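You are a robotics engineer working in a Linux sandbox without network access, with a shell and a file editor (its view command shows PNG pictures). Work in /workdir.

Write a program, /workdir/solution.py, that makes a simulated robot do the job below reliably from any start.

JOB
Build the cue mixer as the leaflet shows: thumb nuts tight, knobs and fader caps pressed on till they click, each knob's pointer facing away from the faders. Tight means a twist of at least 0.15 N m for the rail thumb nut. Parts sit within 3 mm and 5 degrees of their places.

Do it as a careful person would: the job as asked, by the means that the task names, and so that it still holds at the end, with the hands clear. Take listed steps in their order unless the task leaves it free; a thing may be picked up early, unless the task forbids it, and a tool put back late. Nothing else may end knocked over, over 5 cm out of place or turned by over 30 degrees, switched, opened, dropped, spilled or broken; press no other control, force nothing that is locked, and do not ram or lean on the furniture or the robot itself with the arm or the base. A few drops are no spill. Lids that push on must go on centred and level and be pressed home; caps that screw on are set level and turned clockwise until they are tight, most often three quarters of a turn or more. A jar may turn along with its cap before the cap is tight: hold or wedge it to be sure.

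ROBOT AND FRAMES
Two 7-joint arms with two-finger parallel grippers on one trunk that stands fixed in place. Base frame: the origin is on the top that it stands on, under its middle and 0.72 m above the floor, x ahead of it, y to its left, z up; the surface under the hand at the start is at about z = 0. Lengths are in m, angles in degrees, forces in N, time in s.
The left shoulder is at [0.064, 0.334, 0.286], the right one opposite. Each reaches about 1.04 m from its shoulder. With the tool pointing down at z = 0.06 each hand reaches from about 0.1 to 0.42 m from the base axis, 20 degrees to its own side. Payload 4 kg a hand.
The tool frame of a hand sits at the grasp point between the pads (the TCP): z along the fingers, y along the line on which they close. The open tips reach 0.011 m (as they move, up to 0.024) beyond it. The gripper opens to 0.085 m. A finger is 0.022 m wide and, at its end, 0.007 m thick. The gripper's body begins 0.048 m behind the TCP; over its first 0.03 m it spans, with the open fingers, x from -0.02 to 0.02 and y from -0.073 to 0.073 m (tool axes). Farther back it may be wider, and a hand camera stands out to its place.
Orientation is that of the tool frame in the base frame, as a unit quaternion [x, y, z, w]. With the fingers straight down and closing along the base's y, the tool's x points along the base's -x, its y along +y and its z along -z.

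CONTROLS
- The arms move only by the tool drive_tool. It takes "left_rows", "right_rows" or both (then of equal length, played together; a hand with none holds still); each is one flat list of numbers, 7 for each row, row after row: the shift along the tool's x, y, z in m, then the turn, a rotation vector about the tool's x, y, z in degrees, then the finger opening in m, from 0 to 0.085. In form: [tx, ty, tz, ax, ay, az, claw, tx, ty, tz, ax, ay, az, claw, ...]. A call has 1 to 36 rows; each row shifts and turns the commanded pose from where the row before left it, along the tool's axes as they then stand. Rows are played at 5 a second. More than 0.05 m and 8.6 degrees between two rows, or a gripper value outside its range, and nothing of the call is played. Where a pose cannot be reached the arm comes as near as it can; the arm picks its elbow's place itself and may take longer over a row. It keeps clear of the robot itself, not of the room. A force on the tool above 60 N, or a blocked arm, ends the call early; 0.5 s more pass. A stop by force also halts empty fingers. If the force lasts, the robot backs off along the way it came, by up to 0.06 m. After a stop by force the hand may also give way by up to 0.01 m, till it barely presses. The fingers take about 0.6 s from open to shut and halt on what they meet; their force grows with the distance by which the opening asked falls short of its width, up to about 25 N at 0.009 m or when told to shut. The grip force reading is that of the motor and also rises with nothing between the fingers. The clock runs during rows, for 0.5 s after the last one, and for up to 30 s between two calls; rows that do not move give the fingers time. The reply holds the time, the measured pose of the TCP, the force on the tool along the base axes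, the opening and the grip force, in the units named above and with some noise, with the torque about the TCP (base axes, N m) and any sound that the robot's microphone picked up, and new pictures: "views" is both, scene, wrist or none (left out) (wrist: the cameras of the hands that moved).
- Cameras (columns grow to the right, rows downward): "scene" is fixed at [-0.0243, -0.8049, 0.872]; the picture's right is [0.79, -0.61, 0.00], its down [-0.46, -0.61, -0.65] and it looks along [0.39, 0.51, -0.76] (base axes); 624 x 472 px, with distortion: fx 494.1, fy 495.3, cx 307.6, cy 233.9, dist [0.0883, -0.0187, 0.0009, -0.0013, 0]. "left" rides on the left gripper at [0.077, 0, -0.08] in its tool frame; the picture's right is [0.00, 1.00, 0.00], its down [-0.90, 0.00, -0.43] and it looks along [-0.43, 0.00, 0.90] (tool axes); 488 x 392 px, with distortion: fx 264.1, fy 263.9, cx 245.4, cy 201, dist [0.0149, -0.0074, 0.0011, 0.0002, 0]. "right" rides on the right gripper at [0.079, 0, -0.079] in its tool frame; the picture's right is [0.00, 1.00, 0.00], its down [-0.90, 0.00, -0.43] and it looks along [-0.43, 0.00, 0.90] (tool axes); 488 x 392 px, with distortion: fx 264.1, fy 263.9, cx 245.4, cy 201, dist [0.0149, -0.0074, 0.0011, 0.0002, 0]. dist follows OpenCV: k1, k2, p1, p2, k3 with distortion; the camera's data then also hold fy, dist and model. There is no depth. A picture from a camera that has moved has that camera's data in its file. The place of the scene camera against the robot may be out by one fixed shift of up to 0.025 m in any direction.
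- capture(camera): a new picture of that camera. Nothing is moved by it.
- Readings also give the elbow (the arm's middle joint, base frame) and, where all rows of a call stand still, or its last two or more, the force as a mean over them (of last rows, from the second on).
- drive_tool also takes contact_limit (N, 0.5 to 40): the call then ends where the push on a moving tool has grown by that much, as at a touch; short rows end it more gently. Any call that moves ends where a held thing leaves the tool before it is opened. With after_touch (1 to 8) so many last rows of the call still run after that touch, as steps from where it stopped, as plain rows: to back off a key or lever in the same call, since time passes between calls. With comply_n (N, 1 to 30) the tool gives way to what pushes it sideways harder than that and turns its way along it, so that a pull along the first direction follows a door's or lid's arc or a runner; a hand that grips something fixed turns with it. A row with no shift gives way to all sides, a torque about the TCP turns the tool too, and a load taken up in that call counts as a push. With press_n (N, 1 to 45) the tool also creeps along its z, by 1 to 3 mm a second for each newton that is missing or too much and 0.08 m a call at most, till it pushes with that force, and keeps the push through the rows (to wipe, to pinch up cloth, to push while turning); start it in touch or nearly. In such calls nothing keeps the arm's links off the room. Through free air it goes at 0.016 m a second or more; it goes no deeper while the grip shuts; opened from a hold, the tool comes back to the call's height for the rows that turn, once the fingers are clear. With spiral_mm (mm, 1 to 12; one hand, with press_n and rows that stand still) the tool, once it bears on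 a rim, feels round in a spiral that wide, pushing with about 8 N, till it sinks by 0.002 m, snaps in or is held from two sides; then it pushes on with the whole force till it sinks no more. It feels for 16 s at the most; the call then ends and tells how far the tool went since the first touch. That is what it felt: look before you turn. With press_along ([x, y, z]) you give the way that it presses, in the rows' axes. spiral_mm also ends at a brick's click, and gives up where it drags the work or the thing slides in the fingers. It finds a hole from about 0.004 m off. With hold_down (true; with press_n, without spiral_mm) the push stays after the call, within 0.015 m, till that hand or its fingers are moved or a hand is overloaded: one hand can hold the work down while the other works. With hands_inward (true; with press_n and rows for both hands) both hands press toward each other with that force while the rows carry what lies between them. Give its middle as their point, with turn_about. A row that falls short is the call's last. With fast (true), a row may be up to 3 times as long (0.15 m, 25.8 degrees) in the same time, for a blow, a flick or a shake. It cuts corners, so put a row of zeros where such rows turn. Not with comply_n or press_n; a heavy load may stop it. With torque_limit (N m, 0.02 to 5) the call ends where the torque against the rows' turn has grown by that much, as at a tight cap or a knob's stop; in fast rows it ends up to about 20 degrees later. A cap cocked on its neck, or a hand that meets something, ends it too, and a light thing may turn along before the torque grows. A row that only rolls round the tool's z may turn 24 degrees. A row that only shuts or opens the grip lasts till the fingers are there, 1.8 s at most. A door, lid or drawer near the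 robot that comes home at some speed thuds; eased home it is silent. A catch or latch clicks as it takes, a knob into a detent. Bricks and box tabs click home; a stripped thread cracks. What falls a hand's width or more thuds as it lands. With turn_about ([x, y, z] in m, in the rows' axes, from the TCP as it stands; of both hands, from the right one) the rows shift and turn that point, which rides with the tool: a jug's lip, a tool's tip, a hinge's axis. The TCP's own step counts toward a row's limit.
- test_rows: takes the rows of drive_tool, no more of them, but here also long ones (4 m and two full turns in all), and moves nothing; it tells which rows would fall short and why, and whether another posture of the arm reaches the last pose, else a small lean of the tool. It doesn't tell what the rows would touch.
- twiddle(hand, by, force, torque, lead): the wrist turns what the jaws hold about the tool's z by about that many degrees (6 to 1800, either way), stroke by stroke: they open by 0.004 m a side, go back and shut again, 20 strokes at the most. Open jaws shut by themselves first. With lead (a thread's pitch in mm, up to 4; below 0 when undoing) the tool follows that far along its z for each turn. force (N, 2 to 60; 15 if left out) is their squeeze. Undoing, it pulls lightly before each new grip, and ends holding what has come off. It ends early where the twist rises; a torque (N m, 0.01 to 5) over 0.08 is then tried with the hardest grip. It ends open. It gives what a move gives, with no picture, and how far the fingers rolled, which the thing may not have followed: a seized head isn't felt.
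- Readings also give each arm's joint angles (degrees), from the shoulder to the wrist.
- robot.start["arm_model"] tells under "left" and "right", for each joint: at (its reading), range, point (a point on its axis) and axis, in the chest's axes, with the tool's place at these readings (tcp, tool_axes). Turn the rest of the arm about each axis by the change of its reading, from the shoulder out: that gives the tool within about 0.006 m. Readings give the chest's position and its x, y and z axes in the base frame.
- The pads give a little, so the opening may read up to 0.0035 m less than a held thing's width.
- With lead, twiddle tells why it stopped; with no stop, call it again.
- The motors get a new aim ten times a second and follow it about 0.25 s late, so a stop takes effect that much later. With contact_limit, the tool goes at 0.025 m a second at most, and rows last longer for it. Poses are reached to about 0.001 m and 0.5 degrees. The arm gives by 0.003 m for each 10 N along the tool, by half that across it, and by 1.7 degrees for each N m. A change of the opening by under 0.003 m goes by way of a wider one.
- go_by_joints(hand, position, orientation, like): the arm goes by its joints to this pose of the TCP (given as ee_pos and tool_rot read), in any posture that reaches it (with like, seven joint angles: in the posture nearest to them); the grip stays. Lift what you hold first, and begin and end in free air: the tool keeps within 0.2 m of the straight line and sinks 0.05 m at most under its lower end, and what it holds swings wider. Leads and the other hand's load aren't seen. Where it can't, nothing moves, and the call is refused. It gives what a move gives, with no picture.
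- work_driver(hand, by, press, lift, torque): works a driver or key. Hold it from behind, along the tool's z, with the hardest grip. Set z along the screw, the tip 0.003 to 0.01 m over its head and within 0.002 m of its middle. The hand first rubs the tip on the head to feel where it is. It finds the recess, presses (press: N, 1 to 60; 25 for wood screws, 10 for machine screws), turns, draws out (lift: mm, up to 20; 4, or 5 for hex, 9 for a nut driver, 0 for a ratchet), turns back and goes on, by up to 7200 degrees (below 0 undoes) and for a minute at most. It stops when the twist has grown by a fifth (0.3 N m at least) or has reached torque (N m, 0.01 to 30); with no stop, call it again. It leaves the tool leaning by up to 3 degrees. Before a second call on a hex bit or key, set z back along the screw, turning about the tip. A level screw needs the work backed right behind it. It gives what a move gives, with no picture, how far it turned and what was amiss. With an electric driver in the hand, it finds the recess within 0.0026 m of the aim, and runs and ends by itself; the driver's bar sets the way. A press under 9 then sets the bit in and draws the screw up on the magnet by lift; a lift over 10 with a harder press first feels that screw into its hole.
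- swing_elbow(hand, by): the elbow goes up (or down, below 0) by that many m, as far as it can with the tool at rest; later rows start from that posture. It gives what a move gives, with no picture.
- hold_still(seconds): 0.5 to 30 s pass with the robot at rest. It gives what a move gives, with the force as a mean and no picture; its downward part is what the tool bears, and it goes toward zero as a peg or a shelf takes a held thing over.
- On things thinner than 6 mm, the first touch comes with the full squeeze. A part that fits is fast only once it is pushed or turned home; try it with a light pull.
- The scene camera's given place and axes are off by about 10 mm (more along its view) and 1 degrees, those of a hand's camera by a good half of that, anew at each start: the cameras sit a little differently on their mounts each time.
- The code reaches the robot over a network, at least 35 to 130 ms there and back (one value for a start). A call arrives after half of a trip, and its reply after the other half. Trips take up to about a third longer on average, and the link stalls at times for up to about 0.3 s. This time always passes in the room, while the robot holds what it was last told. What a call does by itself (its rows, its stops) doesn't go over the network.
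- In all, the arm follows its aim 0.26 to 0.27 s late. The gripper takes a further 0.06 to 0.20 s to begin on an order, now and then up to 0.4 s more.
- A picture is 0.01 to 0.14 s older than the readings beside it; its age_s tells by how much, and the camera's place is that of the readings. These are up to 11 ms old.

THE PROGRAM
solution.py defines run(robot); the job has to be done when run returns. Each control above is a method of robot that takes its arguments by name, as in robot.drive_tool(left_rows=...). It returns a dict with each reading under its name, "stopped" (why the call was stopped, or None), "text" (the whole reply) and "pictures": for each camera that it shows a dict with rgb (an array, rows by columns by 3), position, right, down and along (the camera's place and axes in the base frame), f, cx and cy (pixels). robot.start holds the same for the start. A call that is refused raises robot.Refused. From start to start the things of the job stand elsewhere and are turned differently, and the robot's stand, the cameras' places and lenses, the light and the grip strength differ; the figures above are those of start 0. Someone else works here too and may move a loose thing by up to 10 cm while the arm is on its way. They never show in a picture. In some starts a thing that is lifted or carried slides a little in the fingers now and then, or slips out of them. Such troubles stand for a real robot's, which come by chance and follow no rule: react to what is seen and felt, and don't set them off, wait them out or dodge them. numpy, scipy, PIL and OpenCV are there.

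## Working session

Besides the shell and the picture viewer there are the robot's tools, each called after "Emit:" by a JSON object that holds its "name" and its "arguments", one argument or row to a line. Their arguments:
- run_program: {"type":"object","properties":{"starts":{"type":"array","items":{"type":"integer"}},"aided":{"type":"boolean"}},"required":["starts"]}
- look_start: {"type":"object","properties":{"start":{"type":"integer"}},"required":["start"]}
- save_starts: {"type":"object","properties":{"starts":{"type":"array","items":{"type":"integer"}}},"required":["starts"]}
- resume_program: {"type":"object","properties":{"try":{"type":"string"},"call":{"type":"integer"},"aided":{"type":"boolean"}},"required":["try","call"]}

Start 0 reads:
time_s: 0.0
left_ee_pos: [0.4533, -0.0774, 0.3614]
left_tool_rot: [0.0, 1.0, 0.0, 0.0]
left_wrist_force: [0.5, 0.3, 0.4]
left_torque: [-0.05, 0.02, 0.03]
left_opening: 0.0852
left_grasp_force: 0.0
left_joint angles: [47.4, 37.4, 4.1, 43.3, -2.5, 99.4, 135.4]
left_elbow: [0.2381, 0.1451, 0.6189]
right_ee_pos: [0.4362, -0.4557, 0.2927]
right_tool_rot: [0.0, 1.0, 0.0, 0.0]
right_wrist_force: [-0.8, -0.5, -0.3]
right_torque: [0.0, -0.01, 0.01]
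right_opening: 0.0849
right_grasp_force: 0.0
right_joint angles: [17.5, 15.9, 47.3, 95.2, -12.1, 74.2, -148.0]
right_elbow: [0.18, -0.2994, 0.6889]
chest position: [0.0001, -0.0001, 0.2859]
chest axes: [[1.0, 0.0, 0.0], [0.0, 1.0, 0.0], [0.0, 0.0, 1.0]]
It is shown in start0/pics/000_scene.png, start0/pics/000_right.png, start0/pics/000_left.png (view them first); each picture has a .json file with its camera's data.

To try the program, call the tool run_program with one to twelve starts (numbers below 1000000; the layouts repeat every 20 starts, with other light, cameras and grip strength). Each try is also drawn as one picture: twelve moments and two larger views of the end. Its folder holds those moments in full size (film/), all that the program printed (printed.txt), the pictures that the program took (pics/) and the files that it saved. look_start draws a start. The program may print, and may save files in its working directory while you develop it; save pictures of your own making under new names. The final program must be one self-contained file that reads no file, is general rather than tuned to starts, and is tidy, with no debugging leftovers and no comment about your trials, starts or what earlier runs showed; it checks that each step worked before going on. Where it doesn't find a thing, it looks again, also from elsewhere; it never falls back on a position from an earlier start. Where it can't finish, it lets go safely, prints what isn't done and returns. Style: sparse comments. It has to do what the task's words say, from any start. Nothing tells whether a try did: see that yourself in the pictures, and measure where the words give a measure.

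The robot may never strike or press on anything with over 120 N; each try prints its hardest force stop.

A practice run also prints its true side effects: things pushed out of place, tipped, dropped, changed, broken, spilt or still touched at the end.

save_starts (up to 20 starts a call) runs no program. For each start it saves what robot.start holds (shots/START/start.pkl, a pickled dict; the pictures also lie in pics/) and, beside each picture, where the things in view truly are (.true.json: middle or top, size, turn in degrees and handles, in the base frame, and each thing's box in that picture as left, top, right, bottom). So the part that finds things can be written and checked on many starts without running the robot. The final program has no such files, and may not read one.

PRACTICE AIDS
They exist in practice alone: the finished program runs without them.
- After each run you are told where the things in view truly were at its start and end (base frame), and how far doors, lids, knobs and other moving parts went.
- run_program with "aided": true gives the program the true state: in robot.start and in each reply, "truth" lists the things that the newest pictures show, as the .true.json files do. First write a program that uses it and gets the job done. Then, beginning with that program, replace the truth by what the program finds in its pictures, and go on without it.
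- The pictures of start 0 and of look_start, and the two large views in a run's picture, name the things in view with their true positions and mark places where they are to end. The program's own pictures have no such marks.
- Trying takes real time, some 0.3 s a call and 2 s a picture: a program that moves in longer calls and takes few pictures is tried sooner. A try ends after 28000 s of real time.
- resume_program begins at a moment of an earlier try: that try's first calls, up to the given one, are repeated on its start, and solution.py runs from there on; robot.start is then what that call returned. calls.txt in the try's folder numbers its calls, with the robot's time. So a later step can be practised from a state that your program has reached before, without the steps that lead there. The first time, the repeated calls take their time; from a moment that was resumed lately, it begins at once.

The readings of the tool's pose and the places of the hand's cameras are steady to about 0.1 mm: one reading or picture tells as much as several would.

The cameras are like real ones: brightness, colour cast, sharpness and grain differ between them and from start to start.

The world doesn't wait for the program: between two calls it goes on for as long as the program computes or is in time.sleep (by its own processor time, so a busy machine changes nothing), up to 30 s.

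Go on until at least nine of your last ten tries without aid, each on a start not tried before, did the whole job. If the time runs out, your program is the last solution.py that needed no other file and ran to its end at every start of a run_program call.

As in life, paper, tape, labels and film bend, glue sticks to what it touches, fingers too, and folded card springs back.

```bash
cd /workdir; ls -laR . | head -50; cat start0/pics/*.json; nproc; python3 --version
```

```text
.:
total 16
drwxr-xr-x  4 agent agent 4096 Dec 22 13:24 .
drwxr-xr-x 22 root  root  4096 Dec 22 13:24 ..
drwxr-xr-x  2 agent agent 4096 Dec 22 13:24 pics
drwxr-xr-x  3 agent agent 4096 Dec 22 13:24 start0

./pics:
total 8
drwxr-xr-x 2 agent agent 4096 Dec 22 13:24 .
drwxr-xr-x 4 agent agent 4096 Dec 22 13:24 ..

./start0:
total 12
drwxr-xr-x 3 agent agent 4096 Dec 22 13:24 .
drwxr-xr-x 4 agent agent 4096 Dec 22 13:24 ..
drwxr-xr-x 2 agent agent 4096 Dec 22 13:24 pics

./start0/pics:
total 948
drwxr-xr-x 2 agent agent   4096 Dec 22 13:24 .
drwxr-xr-x 3 agent agent   4096 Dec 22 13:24 ..
-rw-r--r-- 1 agent agent    275 Jan  1  1970 000_left.json
-rw-r--r-- 1 agent agent 264323 Jan  1  1970 000_left.png
-rw-r--r-- 1 agent agent    275 Jan  1  1970 000_right.json
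-rw-r--r-- 1 agent agent 248204 Jan  1  1970 000_right.png
-rw-r--r-- 1 agent agent    277 Jan  1  1970 000_scene.json
-rw-r--r-- 1 agent agent 433587 Jan  1  1970 000_scene.png
{"position": [0.3758, -0.0767, 0.4415], "right": [0.0011, 1.0, -0.0004], "down": [0.9026, -0.0008, 0.4305], "along": [0.4305, -0.0009, -0.9026], "f": 264.1, "cx": 245.4, "cy": 201.0, "fy": 263.9, "dist": [0.0149, -0.0074, 0.0011, 0.0002, 0], "model": "radial", "age_s": 0.03}{"position": [0.358, -0.4559, 0.3707], "right": [0.0006, 1.0, -0.0006], "down": [0.9025, -0.0002, 0.4308], "along": [0.4308, -0.0008, -0.9025], "f": 264.1, "cx": 245.4, "cy": 201.0, "fy": 263.9, "dist": [0.0149, -0.0074, 0.0011, 0.0002, 0], "model": "radial", "age_s": 0.031}{"position": [-0.0243, -0.8049, 0.872], "right": [0.7941, -0.6078, 0.0], "down": [-0.4634, -0.6055, -0.647], "along": [0.3932, 0.5138, -0.7625], "f": 494.1, "cx": 307.6, "cy": 233.9, "fy": 495.3, "dist": [0.0883, -0.0187, 0.0009, -0.0013, 0], "model": "radial", "age_s": 0.098}2
Python 3.13.15
```

View /workdir/start0/pics/000_scene.png

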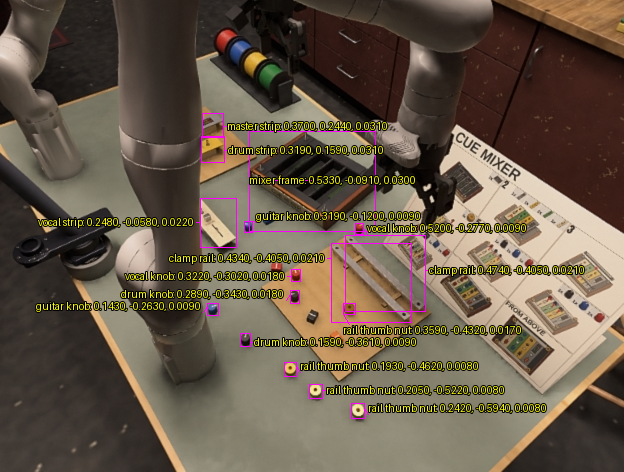

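View /workdir/start0/pics/000_right.png

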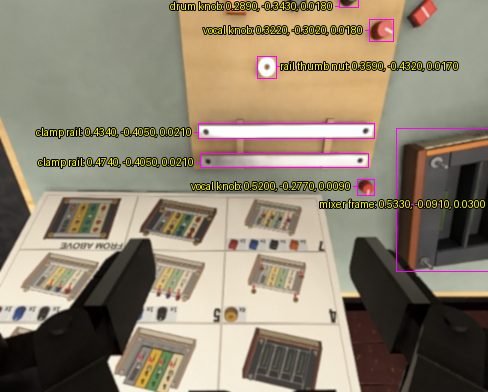

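View /workdir/start0/pics/000_left.png

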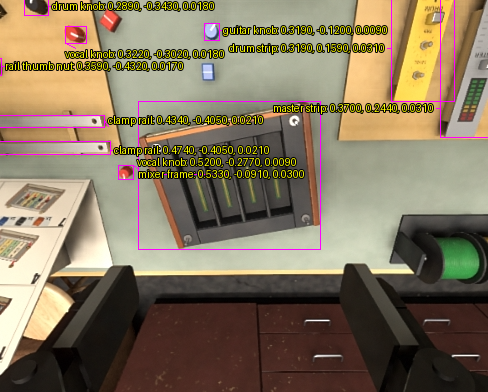

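Emit:
{"name": "save_starts", "arguments": {
  "starts": [0,1,2,3,4,5,6,7,8,9,10,11,12,13,14,15,16,17,18,19]
}}

```text
shots/0: start.pkl, pics/000_scene.true.json, pics/000_right.true.json, pics/000_left.true.json
shots/1: start.pkl, pics/000_scene.true.json, pics/000_right.true.json, pics/000_left.true.json
shots/2: start.pkl, pics/000_scene.true.json, pics/000_right.true.json, pics/000_left.true.json
shots/3: start.pkl, pics/000_scene.true.json, pics/000_right.true.json, pics/000_left.true.json
shots/4: start.pkl, pics/000_scene.true.json, pics/000_right.true.json, pics/000_left.true.json
shots/5: start.pkl, pics/000_scene.true.json, pics/000_right.true.json, pics/000_left.true.json
shots/6: start.pkl, pics/000_scene.true.json, pics/000_right.true.json, pics/000_left.true.json
shots/7: start.pkl, pics/000_scene.true.json, pics/000_right.true.json, pics/000_left.true.json
shots/8: start.pkl, pics/000_scene.true.json, pics/000_right.true.json, pics/000_left.true.json
shots/9: start.pkl, pics/000_scene.true.json, pics/000_right.true.json, pics/000_left.true.json
shots/10: start.pkl, pics/000_scene.true.json, pics/000_right.true.json, pics/000_left.true.json
shots/11: start.pkl, pics/000_scene.true.json, pics/000_right.true.json, pics/000_left.true.json
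shots/12: start.pkl, pics/000_scene.true.json, pics/000_right.true.json, pics/000_left.true.json
shots/13: start.pkl, pics/000_scene.true.json, pics/000_right.true.json, pics/000_left.true.json
shots/14: start.pkl, pics/000_scene.true.json, pics/000_right.true.json, pics/000_left.true.json
shots/15: start.pkl, pics/000_scene.true.json, pics/000_right.true.json, pics/000_left.true.json
shots/16: start.pkl, pics/000_scene.true.json, pics/000_right.true.json, pics/000_left.true.json
shots/17: start.pkl, pics/000_scene.true.json, pics/000_right.true.json, pics/000_left.true.json
shots/18: start.pkl, pics/000_scene.true.json, pics/000_right.true.json, pics/000_left.true.json
shots/19: start.pkl, pics/000_scene.true.json, pics/000_right.true.json, pics/000_left.true.json
```

Emit:
{"name": "look_start", "arguments": {
  "start": 1
}}

```text
time_s: 0.0
left_ee_pos: [0.3739, -0.042, 0.3522]
left_tool_rot: [0.0, 1.0, 0.0, 0.001]
left_wrist_force: [0.9, 1.3, 0.2]
left_torque: [-0.02, -0.03, 0.01]
left_opening: 0.0853
left_grasp_force: 0.0
left_joint angles: [52.4, 24.0, 4.6, 67.5, -1.8, 88.5, 131.8]
left_elbow: [0.1699, 0.196, 0.6695]
right_ee_pos: [0.4193, -0.4663, 0.3053]
right_tool_rot: [0.0, 1.0, 0.0, 0.0]
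right_wrist_force: [0.4, 0.6, -0.8]
right_torque: [0.02, 0.0, 0.01]
right_opening: 0.0851
right_grasp_force: 0.1
right_joint angles: [22.8, 14.8, 56.2, 95.7, -12.7, 76.1, -144.4]
right_elbow: [0.1672, -0.296, 0.6911]
chest position: [-0.0001, 0.0, 0.2858]
chest axes: [[1.0, -0.0002, 0.0], [0.0002, 1.0, 0.0], [0.0, 0.0, 1.0]]
pictures: runs/002_start1/pics/000_scene.png, runs/002_start1/pics/000_right.png, runs/002_start1/pics/000_left.png
```

```bash
cd /workdir; ls -R shots/0 runs; for c in scene right left; do cat shots/0/pics/000_$c.true.json; echo; echo; done; python3 -c "
import pickle
d=pickle.load(open('shots/0/start.pkl','rb'))
for k,v in d.items():
    if k!='pictures': print(k,v)
    else:
        for c,p in v.items(): print(c,{a:(b if a!='rgb' else b.shape) for a,b in p.items()})
"; pip list 2>/dev/null; free -g; which gcc g++ cc
```

```text
runs:
002_start1

runs/002_start1:
pics

runs/002_start1/pics:
000_left.json
000_left.png
000_right.json
000_right.png
000_scene.json
000_scene.png

shots/0:
pics
start.pkl

shots/0/pics:
000_left.json
000_left.png
000_left.true.json
000_right.json
000_right.png
000_right.true.json
000_scene.json
000_scene.png
000_scene.true.json
{"time_s": 0.0, "things": [{"name": "mixer frame", "centre": [0.533, -0.091, 0.03], "size": [0.256, 0.204, 0.059], "yaw": -79.0, "tilt": 0, "foot_top_z": [0.0, 0.059], "box": [249, 131, 375, 231]}, {"name": "vocal strip", "centre": [0.248, -0.058, 0.022], "size": [0.043, 0.18, 0.044], "yaw": 1.0, "tilt": 0, "foot_top_z": [0.0, 0.044], "box": [200, 198, 236, 247]}, {"name": "drum strip", "centre": [0.319, 0.159, 0.031], "size": [0.043, 0.18, 0.044], "yaw": -91.0, "tilt": 0, "foot_top_z": [0.009, 0.053], "box": [201, 136, 224, 162]}, {"name": "master strip", "centre": [0.37, 0.244, 0.031], "size":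 [0.043, 0.18, 0.044], "yaw": -90.0, "tilt": 0, "foot_top_z": [0.009, 0.053], "box": [202, 113, 223, 137]}, {"name": "clamp rail", "centre": [0.434, -0.405, 0.021], "size": [0.228, 0.016, 0.009], "yaw": -90.0, "tilt": 0, "foot_top_z": [0.016, 0.025], "box": [331, 243, 411, 322]}, {"name": "clamp rail", "centre": [0.474, -0.405, 0.021], "size": [0.228, 0.016, 0.009], "yaw": -90.0, "tilt": 0, "foot_top_z": [0.016, 0.025], "box": [345, 235, 425, 311]}, {"name": "rail thumb nut", "centre": [0.205, -0.522, 0.008], "size": [0.022, 0.022, 0.015], "yaw": -59.0, "tilt": 0, "foot_top_z": [0.0, 0.015], "box": [309, 384, 322, 398]}, {"name": "rail thumb nut", "centre": [0.242, -0.594, 0.008], "size": [0.022, 0.022, 0.015], "yaw": -49.0, "tilt": 0, "foot_top_z": [0.0, 0.015], "box": [351, 403, 364, 418]}, {"name": "rail thumb nut", "centre": [0.359, -0.432, 0.017], "size": [0.022, 0.022, 0.015], "yaw": 103.0, "tilt": 0, "foot_top_z": [0.009, 0.024], "box": [343, 303, 355, 314]}, {"name": "rail thumb nut", "centre": [0.193, -0.462, 0.008], "size": [0.022, 0.022, 0.015], "yaw": -55.0, "tilt": 0, "foot_top_z": [0.0, 0.015], "box": [284, 362, 296, 376]}, {"name": "vocal knob", "centre": [0.52, -0.277, 0.009], "size": [0.018, 0.018, 0.018], "yaw": -90.0, "tilt": 0, "foot_top_z": [0.0, 0.018], "box": [355, 223, 363, 234]}, {"name": "guitar knob", "centre": [0.319, -0.12, 0.009], "size": [0.018, 0.018, 0.018], "yaw": 49.0, "tilt": 0, "foot_top_z": [0.0, 0.018], "box": [244, 221, 252, 232]}, {"name": "drum knob", "centre": [0.159, -0.361, 0.009], "size": [0.018, 0.018, 0.018], "yaw": -49.0, "tilt": 0, "foot_top_z": [0.0, 0.018], "box": [240, 333, 250, 346]}, {"name": "vocal knob", "centre": [0.322, -0.302, 0.018], "size": [0.018, 0.018, 0.018], "yaw": -25.0, "tilt": 0, "foot_top_z": [0.009,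 0.027], "box": [291, 269, 300, 281]}, {"name": "guitar knob", "centre": [0.143, -0.263, 0.009], "size": [0.018, 0.018, 0.018], "yaw": -107.0, "tilt": 0, "foot_top_z": [0.0, 0.018], "box": [207, 303, 218, 315]}, {"name": "drum knob", "centre": [0.289, -0.343, 0.018], "size": [0.018, 0.018, 0.018], "yaw": 60.0, "tilt": 0, "foot_top_z": [0.009, 0.027], "box": [290, 290, 299, 303]}]}

{"time_s": 0.0, "things": [{"name": "mixer frame", "centre": [0.533, -0.091, 0.03], "size": [0.256, 0.204, 0.059], "yaw": -79.0, "tilt": 0, "foot_top_z": [0.0, 0.059], "box": [396, 128, 499, 271]}, {"name": "vocal strip", "centre": [0.248, -0.058, 0.022], "size": [0.043, 0.18, 0.044], "yaw": 1.0, "tilt": 0, "foot_top_z": [0.0, 0.044]}, {"name": "drum strip", "centre": [0.319, 0.159, 0.031], "size": [0.043, 0.18, 0.044], "yaw": -91.0, "tilt": 0, "foot_top_z": [0.009, 0.053]}, {"name": "master strip", "centre": [0.37, 0.244, 0.031], "size": [0.043, 0.18, 0.044], "yaw": -90.0, "tilt": 0, "foot_top_z": [0.009, 0.053]}, {"name": "clamp rail", "centre": [0.434, -0.405, 0.021], "size": [0.228, 0.016, 0.009], "yaw": -90.0, "tilt": 0, "foot_top_z": [0.016, 0.025], "box": [198, 123, 374, 138]}, {"name": "clamp rail", "centre": [0.474, -0.405, 0.021], "size": [0.228, 0.016, 0.009], "yaw": -90.0, "tilt": 0, "foot_top_z": [0.016, 0.025], "box": [200, 153, 368, 167]}, {"name": "rail thumb nut", "centre": [0.205, -0.522, 0.008], "size": [0.022, 0.022, 0.015], "yaw": -59.0, "tilt": 0, "foot_top_z": [0.0, 0.015]}, {"name": "rail thumb nut", "centre": [0.242, -0.594, 0.008], "size": [0.022, 0.022, 0.015], "yaw": -49.0, "tilt": 0, "foot_top_z": [0.0, 0.015]}, {"name": "rail thumb nut", "centre": [0.359, -0.432, 0.017], "size": [0.022, 0.022, 0.015], "yaw": 103.0, "tilt": 0, "foot_top_z": [0.009, 0.024], "box": [257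, 56, 276, 78]}, {"name": "rail thumb nut", "centre": [0.193, -0.462, 0.008], "size": [0.022, 0.022, 0.015], "yaw": -55.0, "tilt": 0, "foot_top_z": [0.0, 0.015]}, {"name": "vocal knob", "centre": [0.52, -0.277, 0.009], "size": [0.018, 0.018, 0.018], "yaw": -90.0, "tilt": 0, "foot_top_z": [0.0, 0.018], "box": [357, 179, 374, 195]}, {"name": "guitar knob", "centre": [0.319, -0.12, 0.009], "size": [0.018, 0.018, 0.018], "yaw": 49.0, "tilt": 0, "foot_top_z": [0.0, 0.018]}, {"name": "drum knob", "centre": [0.159, -0.361, 0.009], "size": [0.018, 0.018, 0.018], "yaw": -49.0, "tilt": 0, "foot_top_z": [0.0, 0.018]}, {"name": "vocal knob", "centre": [0.322, -0.302, 0.018], "size": [0.018, 0.018, 0.018], "yaw": -25.0, "tilt": 0, "foot_top_z": [0.009, 0.027], "box": [369, 19, 393, 41]}, {"name": "guitar knob", "centre": [0.143, -0.263, 0.009], "size": [0.018, 0.018, 0.018], "yaw": -107.0, "tilt": 0, "foot_top_z": [0.0, 0.018]}, {"name": "drum knob", "centre": [0.289, -0.343, 0.018], "size": [0.018, 0.018, 0.018], "yaw": 60.0, "tilt": 0, "foot_top_z": [0.009, 0.027], "box": [339, -2, 358, 7]}]}

{"time_s": 0.0, "things": [{"name": "mixer frame", "centre": [0.533, -0.091, 0.03], "size": [0.256, 0.204, 0.059], "yaw": -79.0, "tilt": 0, "foot_top_z": [0.0, 0.059], "box": [138, 101, 320, 249]}, {"name": "vocal strip", "centre": [0.248, -0.058, 0.022], "size": [0.043, 0.18, 0.044], "yaw": 1.0, "tilt": 0, "foot_top_z": [0.0, 0.044]}, {"name": "drum strip", "centre": [0.319, 0.159, 0.031], "size": [0.043, 0.18, 0.044], "yaw": -91.0, "tilt": 0, "foot_top_z": [0.009, 0.053], "box": [391, -2, 454, 101]}, {"name": "master strip", "centre": [0.37, 0.244, 0.031], "size": [0.043, 0.18, 0.044], "yaw": -90.0, "tilt": 0, "foot_top_z": [0.009, 0.053], "box": [440, -2, 499, 137]}, {"name": "clamp rail",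 "centre": [0.434, -0.405, 0.021], "size": [0.228, 0.016, 0.009], "yaw": -90.0, "tilt": 0, "foot_top_z": [0.016, 0.025], "box": [-8, 115, 104, 127]}, {"name": "clamp rail", "centre": [0.474, -0.405, 0.021], "size": [0.228, 0.016, 0.009], "yaw": -90.0, "tilt": 0, "foot_top_z": [0.016, 0.025], "box": [-8, 141, 110, 154]}, {"name": "rail thumb nut", "centre": [0.205, -0.522, 0.008], "size": [0.022, 0.022, 0.015], "yaw": -59.0, "tilt": 0, "foot_top_z": [0.0, 0.015]}, {"name": "rail thumb nut", "centre": [0.242, -0.594, 0.008], "size": [0.022, 0.022, 0.015], "yaw": -49.0, "tilt": 0, "foot_top_z": [0.0, 0.015]}, {"name": "rail thumb nut", "centre": [0.359, -0.432, 0.017], "size": [0.022, 0.022, 0.015], "yaw": 103.0, "tilt": 0, "foot_top_z": [0.009, 0.024], "box": [-8, 58, 1, 75]}, {"name": "rail thumb nut", "centre": [0.193, -0.462, 0.008], "size": [0.022, 0.022, 0.015], "yaw": -55.0, "tilt": 0, "foot_top_z": [0.0, 0.015]}, {"name": "vocal knob", "centre": [0.52, -0.277, 0.009], "size": [0.018, 0.018, 0.018], "yaw": -90.0, "tilt": 0, "foot_top_z": [0.0, 0.018], "box": [118, 165, 133, 179]}, {"name": "guitar knob", "centre": [0.319, -0.12, 0.009], "size": [0.018, 0.018, 0.018], "yaw": 49.0, "tilt": 0, "foot_top_z": [0.0, 0.018], "box": [204, 23, 219, 40]}, {"name": "drum knob", "centre": [0.159, -0.361, 0.009], "size": [0.018, 0.018, 0.018], "yaw": -49.0, "tilt": 0, "foot_top_z": [0.0, 0.018]}, {"name": "vocal knob", "centre": [0.322, -0.302, 0.018], "size": [0.018, 0.018, 0.018], "yaw": -25.0, "tilt": 0, "foot_top_z": [0.009, 0.027], "box": [65, 26, 86, 43]}, {"name": "guitar knob", "centre": [0.143, -0.263, 0.009], "size": [0.018, 0.018, 0.018], "yaw": -107.0, "tilt": 0, "foot_top_z": [0.0, 0.018]}, {"name": "drum knob", "centre": [0.289, -0.343, 0.018], "size": [0.018, 0.018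, 0.018], "yaw": 60.0, "tilt": 0, "foot_top_z": [0.009, 0.027], "box": [24, -2, 48, 15]}]}

stopped None
text time_s: 0.0
left_ee_pos: [0.4533, -0.0774, 0.3614]
left_tool_rot: [0.0, 1.0, 0.0, 0.0]
left_wrist_force: [0.5, 0.3, 0.4]
left_torque: [-0.05, 0.02, 0.03]
left_opening: 0.0852
left_grasp_force: 0.0
left_joint angles: [47.4, 37.4, 4.1, 43.3, -2.5, 99.4, 135.4]
left_elbow: [0.2381, 0.1451, 0.6189]
right_ee_pos: [0.4362, -0.4557, 0.2927]
right_tool_rot: [0.0, 1.0, 0.0, 0.0]
right_wrist_force: [-0.8, -0.5, -0.3]
right_torque: [0.0, -0.01, 0.01]
right_opening: 0.0849
right_grasp_force: 0.0
right_joint angles: [17.5, 15.9, 47.3, 95.2, -12.1, 74.2, -148.0]
right_elbow: [0.18, -0.2994, 0.6889]
chest position: [0.0001, -0.0001, 0.2859]
chest axes: [[1.0, 0.0, 0.0], [0.0, 1.0, 0.0], [0.0, 0.0, 1.0]]
time_s 0.0
left_ee_pos [0.4533, -0.0774, 0.3614]
left_tool_rot [0.0, 1.0, 0.0, 0.0]
left_wrist_force [0.5, 0.3, 0.4]
left_torque [-0.05, 0.02, 0.03]
left_opening 0.0852
left_grasp_force 0.0
left_joint angles [47.4, 37.4, 4.1, 43.3, -2.5, 99.4, 135.4]
left_elbow [0.2381, 0.1451, 0.6189]
right_ee_pos [0.4362, -0.4557, 0.2927]
right_tool_rot [0.0, 1.0, 0.0, 0.0]
right_wrist_force [-0.8, -0.5, -0.3]
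right_torque [0.0, -0.01, 0.01]
right_opening 0.0849
right_grasp_force 0.0
right_joint angles [17.5, 15.9, 47.3, 95.2, -12.1, 74.2, -148.0]
right_elbow [0.18, -0.2994, 0.6889]
chest position [0.0001, -0.0001, 0.2859]
chest axes [[1.0, 0.0, 0.0], [0.0, 1.0, 0.0], [0.0, 0.0, 1.0]]
scene {'position': array([-0.0243, -0.8049,  0.872 ]), 'right': array([ 0.7941, -0.6078,  0.    ]), 'down': array([-0.4634, -0.6055, -0.647 ]), 'along': array([ 0.3932,  0.5138, -0.7625]), 'f': 494.1, 'cx': 307.6, 'cy': 233.9, 'fy': 495.3, 'dist': array([ 0.0883, -0.0187,  0.0009, -0.0013,  0.    ]), 'model': 'radial', 'age_s': 0.098, 'rgb': (472, 624, 3)}
right {'position': array([ 0.358 , -0.4559,  0.3707]), 'right': array([ 6.e-04,  1.e+00, -6.e-04]), 'down': array([ 9.025e-01, -2.000e-04,  4.308e-01]), 'along': array([ 4.308e-01, -8.000e-04, -9.025e-01]), 'f': 264.1, 'cx': 245.4, 'cy': 201.0, 'fy': 263.9, 'dist': array([ 0.0149, -0.0074,  0.0011,  0.0002,  0.    ]), 'model': 'radial', 'age_s': 0.031, 'rgb': (392, 488, 3)}
left {'position': array([ 0.3758, -0.0767,  0.4415]), 'right': array([ 1.1e-03,  1.0e+00, -4.0e-04]), 'down': array([ 9.026e-01, -8.000e-04,  4.305e-01]), 'along': array([ 4.305e-01, -9.000e-04, -9.026e-01]), 'f': 264.1, 'cx': 245.4, 'cy': 201.0, 'fy': 263.9, 'dist': array([ 0.0149, -0.0074,  0.0011,  0.0002,  0.    ]), 'model': 'radial', 'age_s': 0.03, 'rgb': (392, 488, 3)}
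arm_model {'left': {'at': [47.43, 37.38, 4.07, 43.3, -2.5, 99.37, 135.41], 'range': [[-175.0, 175.0], [-126.0, 126.0], [-175.0, 175.0], [2.0, 145.0], [-175.0, 175.0], [-117.0, 117.0], [-175.0, 175.0]], 'point': [[0.06, 0.33, -0.1283], [0.064, 0.3336, 0.0], [0.1551, 0.2439, 0.1672], [0.237, 0.1453, 0.3341], [0.379, -0.0037, 0.3678], [0.4533, -0.0772, 0.385], [0.4532, -0.0773, 0.2176]], 'axis': [[0.0, 0.0, -1.0], [0.7364, 0.6765, 0.0], [0.4108, -0.4471, 0.7946], [0.6964, 0.7164, 0.0431], [0.7025, -0.6928, 0.1629], [0.7021, 0.7121, 0.0], [0.0001, 0.0, -1.0]], 'slides': [False, False, False, False, False, False, False], 'tcp': [0.4532, -0.0773, 0.0755], 'tool_axes': [[-1.0, 0.0001, -0.0001], [0.0001, 1.0, 0.0], [0.0001, 0.0, -1.0]]}, 'right': {'at': [17.51, 15.93, 47.32, 95.2, -12.1, 74.17, -147.96], 'range': [[-175.0, 175.0], [-126.0, 126.0], [-175.0, 175.0], [2.0, 145.0], [-175.0, 175.0], [-117.0, 117.0], [-175.0, 175.0]], 'point': [[0.06, -0.33, -0.1283], [0.0616, -0.3351, 0.0], [0.1186, -0.3238, 0.2023], [0.1767, -0.301, 0.4033], [0.3497, -0.4019, 0.3453], [0.4362, -0.4558, 0.3164], [0.4363, -0.4557, 0.1489]], 'axis': [[0.0, 0.0, 1.0], [-0.3008, 0.9537, 0.0], [-0.2618, -0.0826, -0.9616], [0.4703, 0.8592, -0.2018], [-0.8156, 0.5104, 0.2725], [0.5305, 0.8477, 0.0], [-0.0003, 0.0002, 1.0]], 'slides': [False, False, False, False, False, False, False], 'tcp': [0.4363, -0.4557, 0.0069], 'tool_axes': [[-1.0, -0.0001, -0.0003], [-0.0001, 1.0, -0.0002], [0.0003, -0.0002, -1.0]]}}
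               total        used        free      shared  buff/cache   available
Mem:               3           0           3           0           0           3
Swap:              0           0           0which: no gcc in (/usr/local/sbin:/usr/local/bin:/usr/sbin:/usr/bin:/sbin:/bin)
which: no g++ in (/usr/local/sbin:/usr/local/bin:/usr/sbin:/usr/bin:/sbin:/bin)
which: no cc in (/usr/local/sbin:/usr/local/bin:/usr/sbin:/usr/bin:/sbin:/bin)
```

View /workdir/runs/002_start1/pics/000_scene.png

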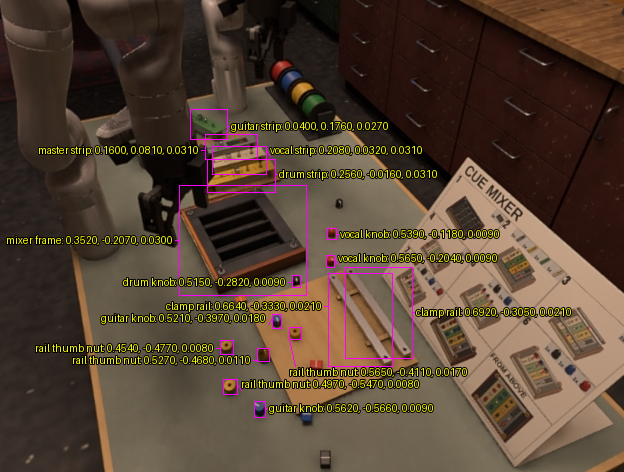

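```bash
cd /workdir; mkdir -p tools my; cat > tools/mont.py <<'E'
import pickle,sys,numpy as np,cv2
from PIL import Image
def load(s): return pickle.load(open(f'/workdir/shots/{s}/start.pkl','rb'))
for g in range(0,20,6):
    ims=[]
    for s in range(g,min(g+6,20)):
        im=load(s)['pictures']['scene']['rgb'].copy()
        print(s,im.shape, load(s)['pictures']['left']['rgb'].shape, load(s)['pictures']['left']['f'])
        im=cv2.resize(im,(624,472))
        cv2.putText(im,str(s),(5,25),0,0.9,(255,255,0),2)
        ims.append(im)
    while len(ims)<6: ims.append(np.zeros_like(ims[0]))
    Image.fromarray(np.vstack([np.hstack(ims[:3]),np.hstack(ims[3:])])).save(f'/workdir/my/m{g}.png')
E
python3 tools/mont.py; python3 -m pip list 2>/dev/null; python3 -c "
import cv2,scipy,numpy;print(cv2.__version__,scipy.__version__,numpy.__version__)
import pkgutil;print([m.name for m in pkgutil.iter_modules() if 'site-packages' in str(m.module_finder)])"
```

```text
0 (472, 624, 3) (392, 488, 3) 264.1
1 (472, 624, 3) (392, 488, 3) 264.1
2 (472, 624, 3) (392, 488, 3) 264.1
3 (472, 624, 3) (392, 488, 3) 264.1
4 (472, 624, 3) (392, 488, 3) 264.1
5 (472, 624, 3) (392, 488, 3) 264.1
6 (472, 624, 3) (392, 488, 3) 264.1
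7 (472, 624, 3) (392, 488, 3) 264.1
8 (472, 624, 3) (392, 488, 3) 264.1
9 (472, 624, 3) (392, 488, 3) 264.1
10 (472, 624, 3) (392, 488, 3) 264.1
11 (472, 624, 3) (392, 488, 3) 264.1
12 (472, 624, 3) (392, 488, 3) 264.1
13 (472, 624, 3) (392, 488, 3) 264.1
14 (472, 624, 3) (392, 488, 3) 264.1
15 (472, 624, 3) (392, 488, 3) 264.1
16 (472, 624, 3) (392, 488, 3) 264.1
17 (472, 624, 3) (392, 488, 3) 264.1
18 (472, 624, 3) (392, 488, 3) 264.1
19 (472, 624, 3) (392, 488, 3) 264.1
4.12.0 1.16.1 2.3.5
['OpenGL', 'PIL', 'absl', 'etils', 'fsspec', 'glfw', 'importlib_resources', 'mujoco', 'numpy', 'scipy', 'typing_extensions', 'zipp']
```

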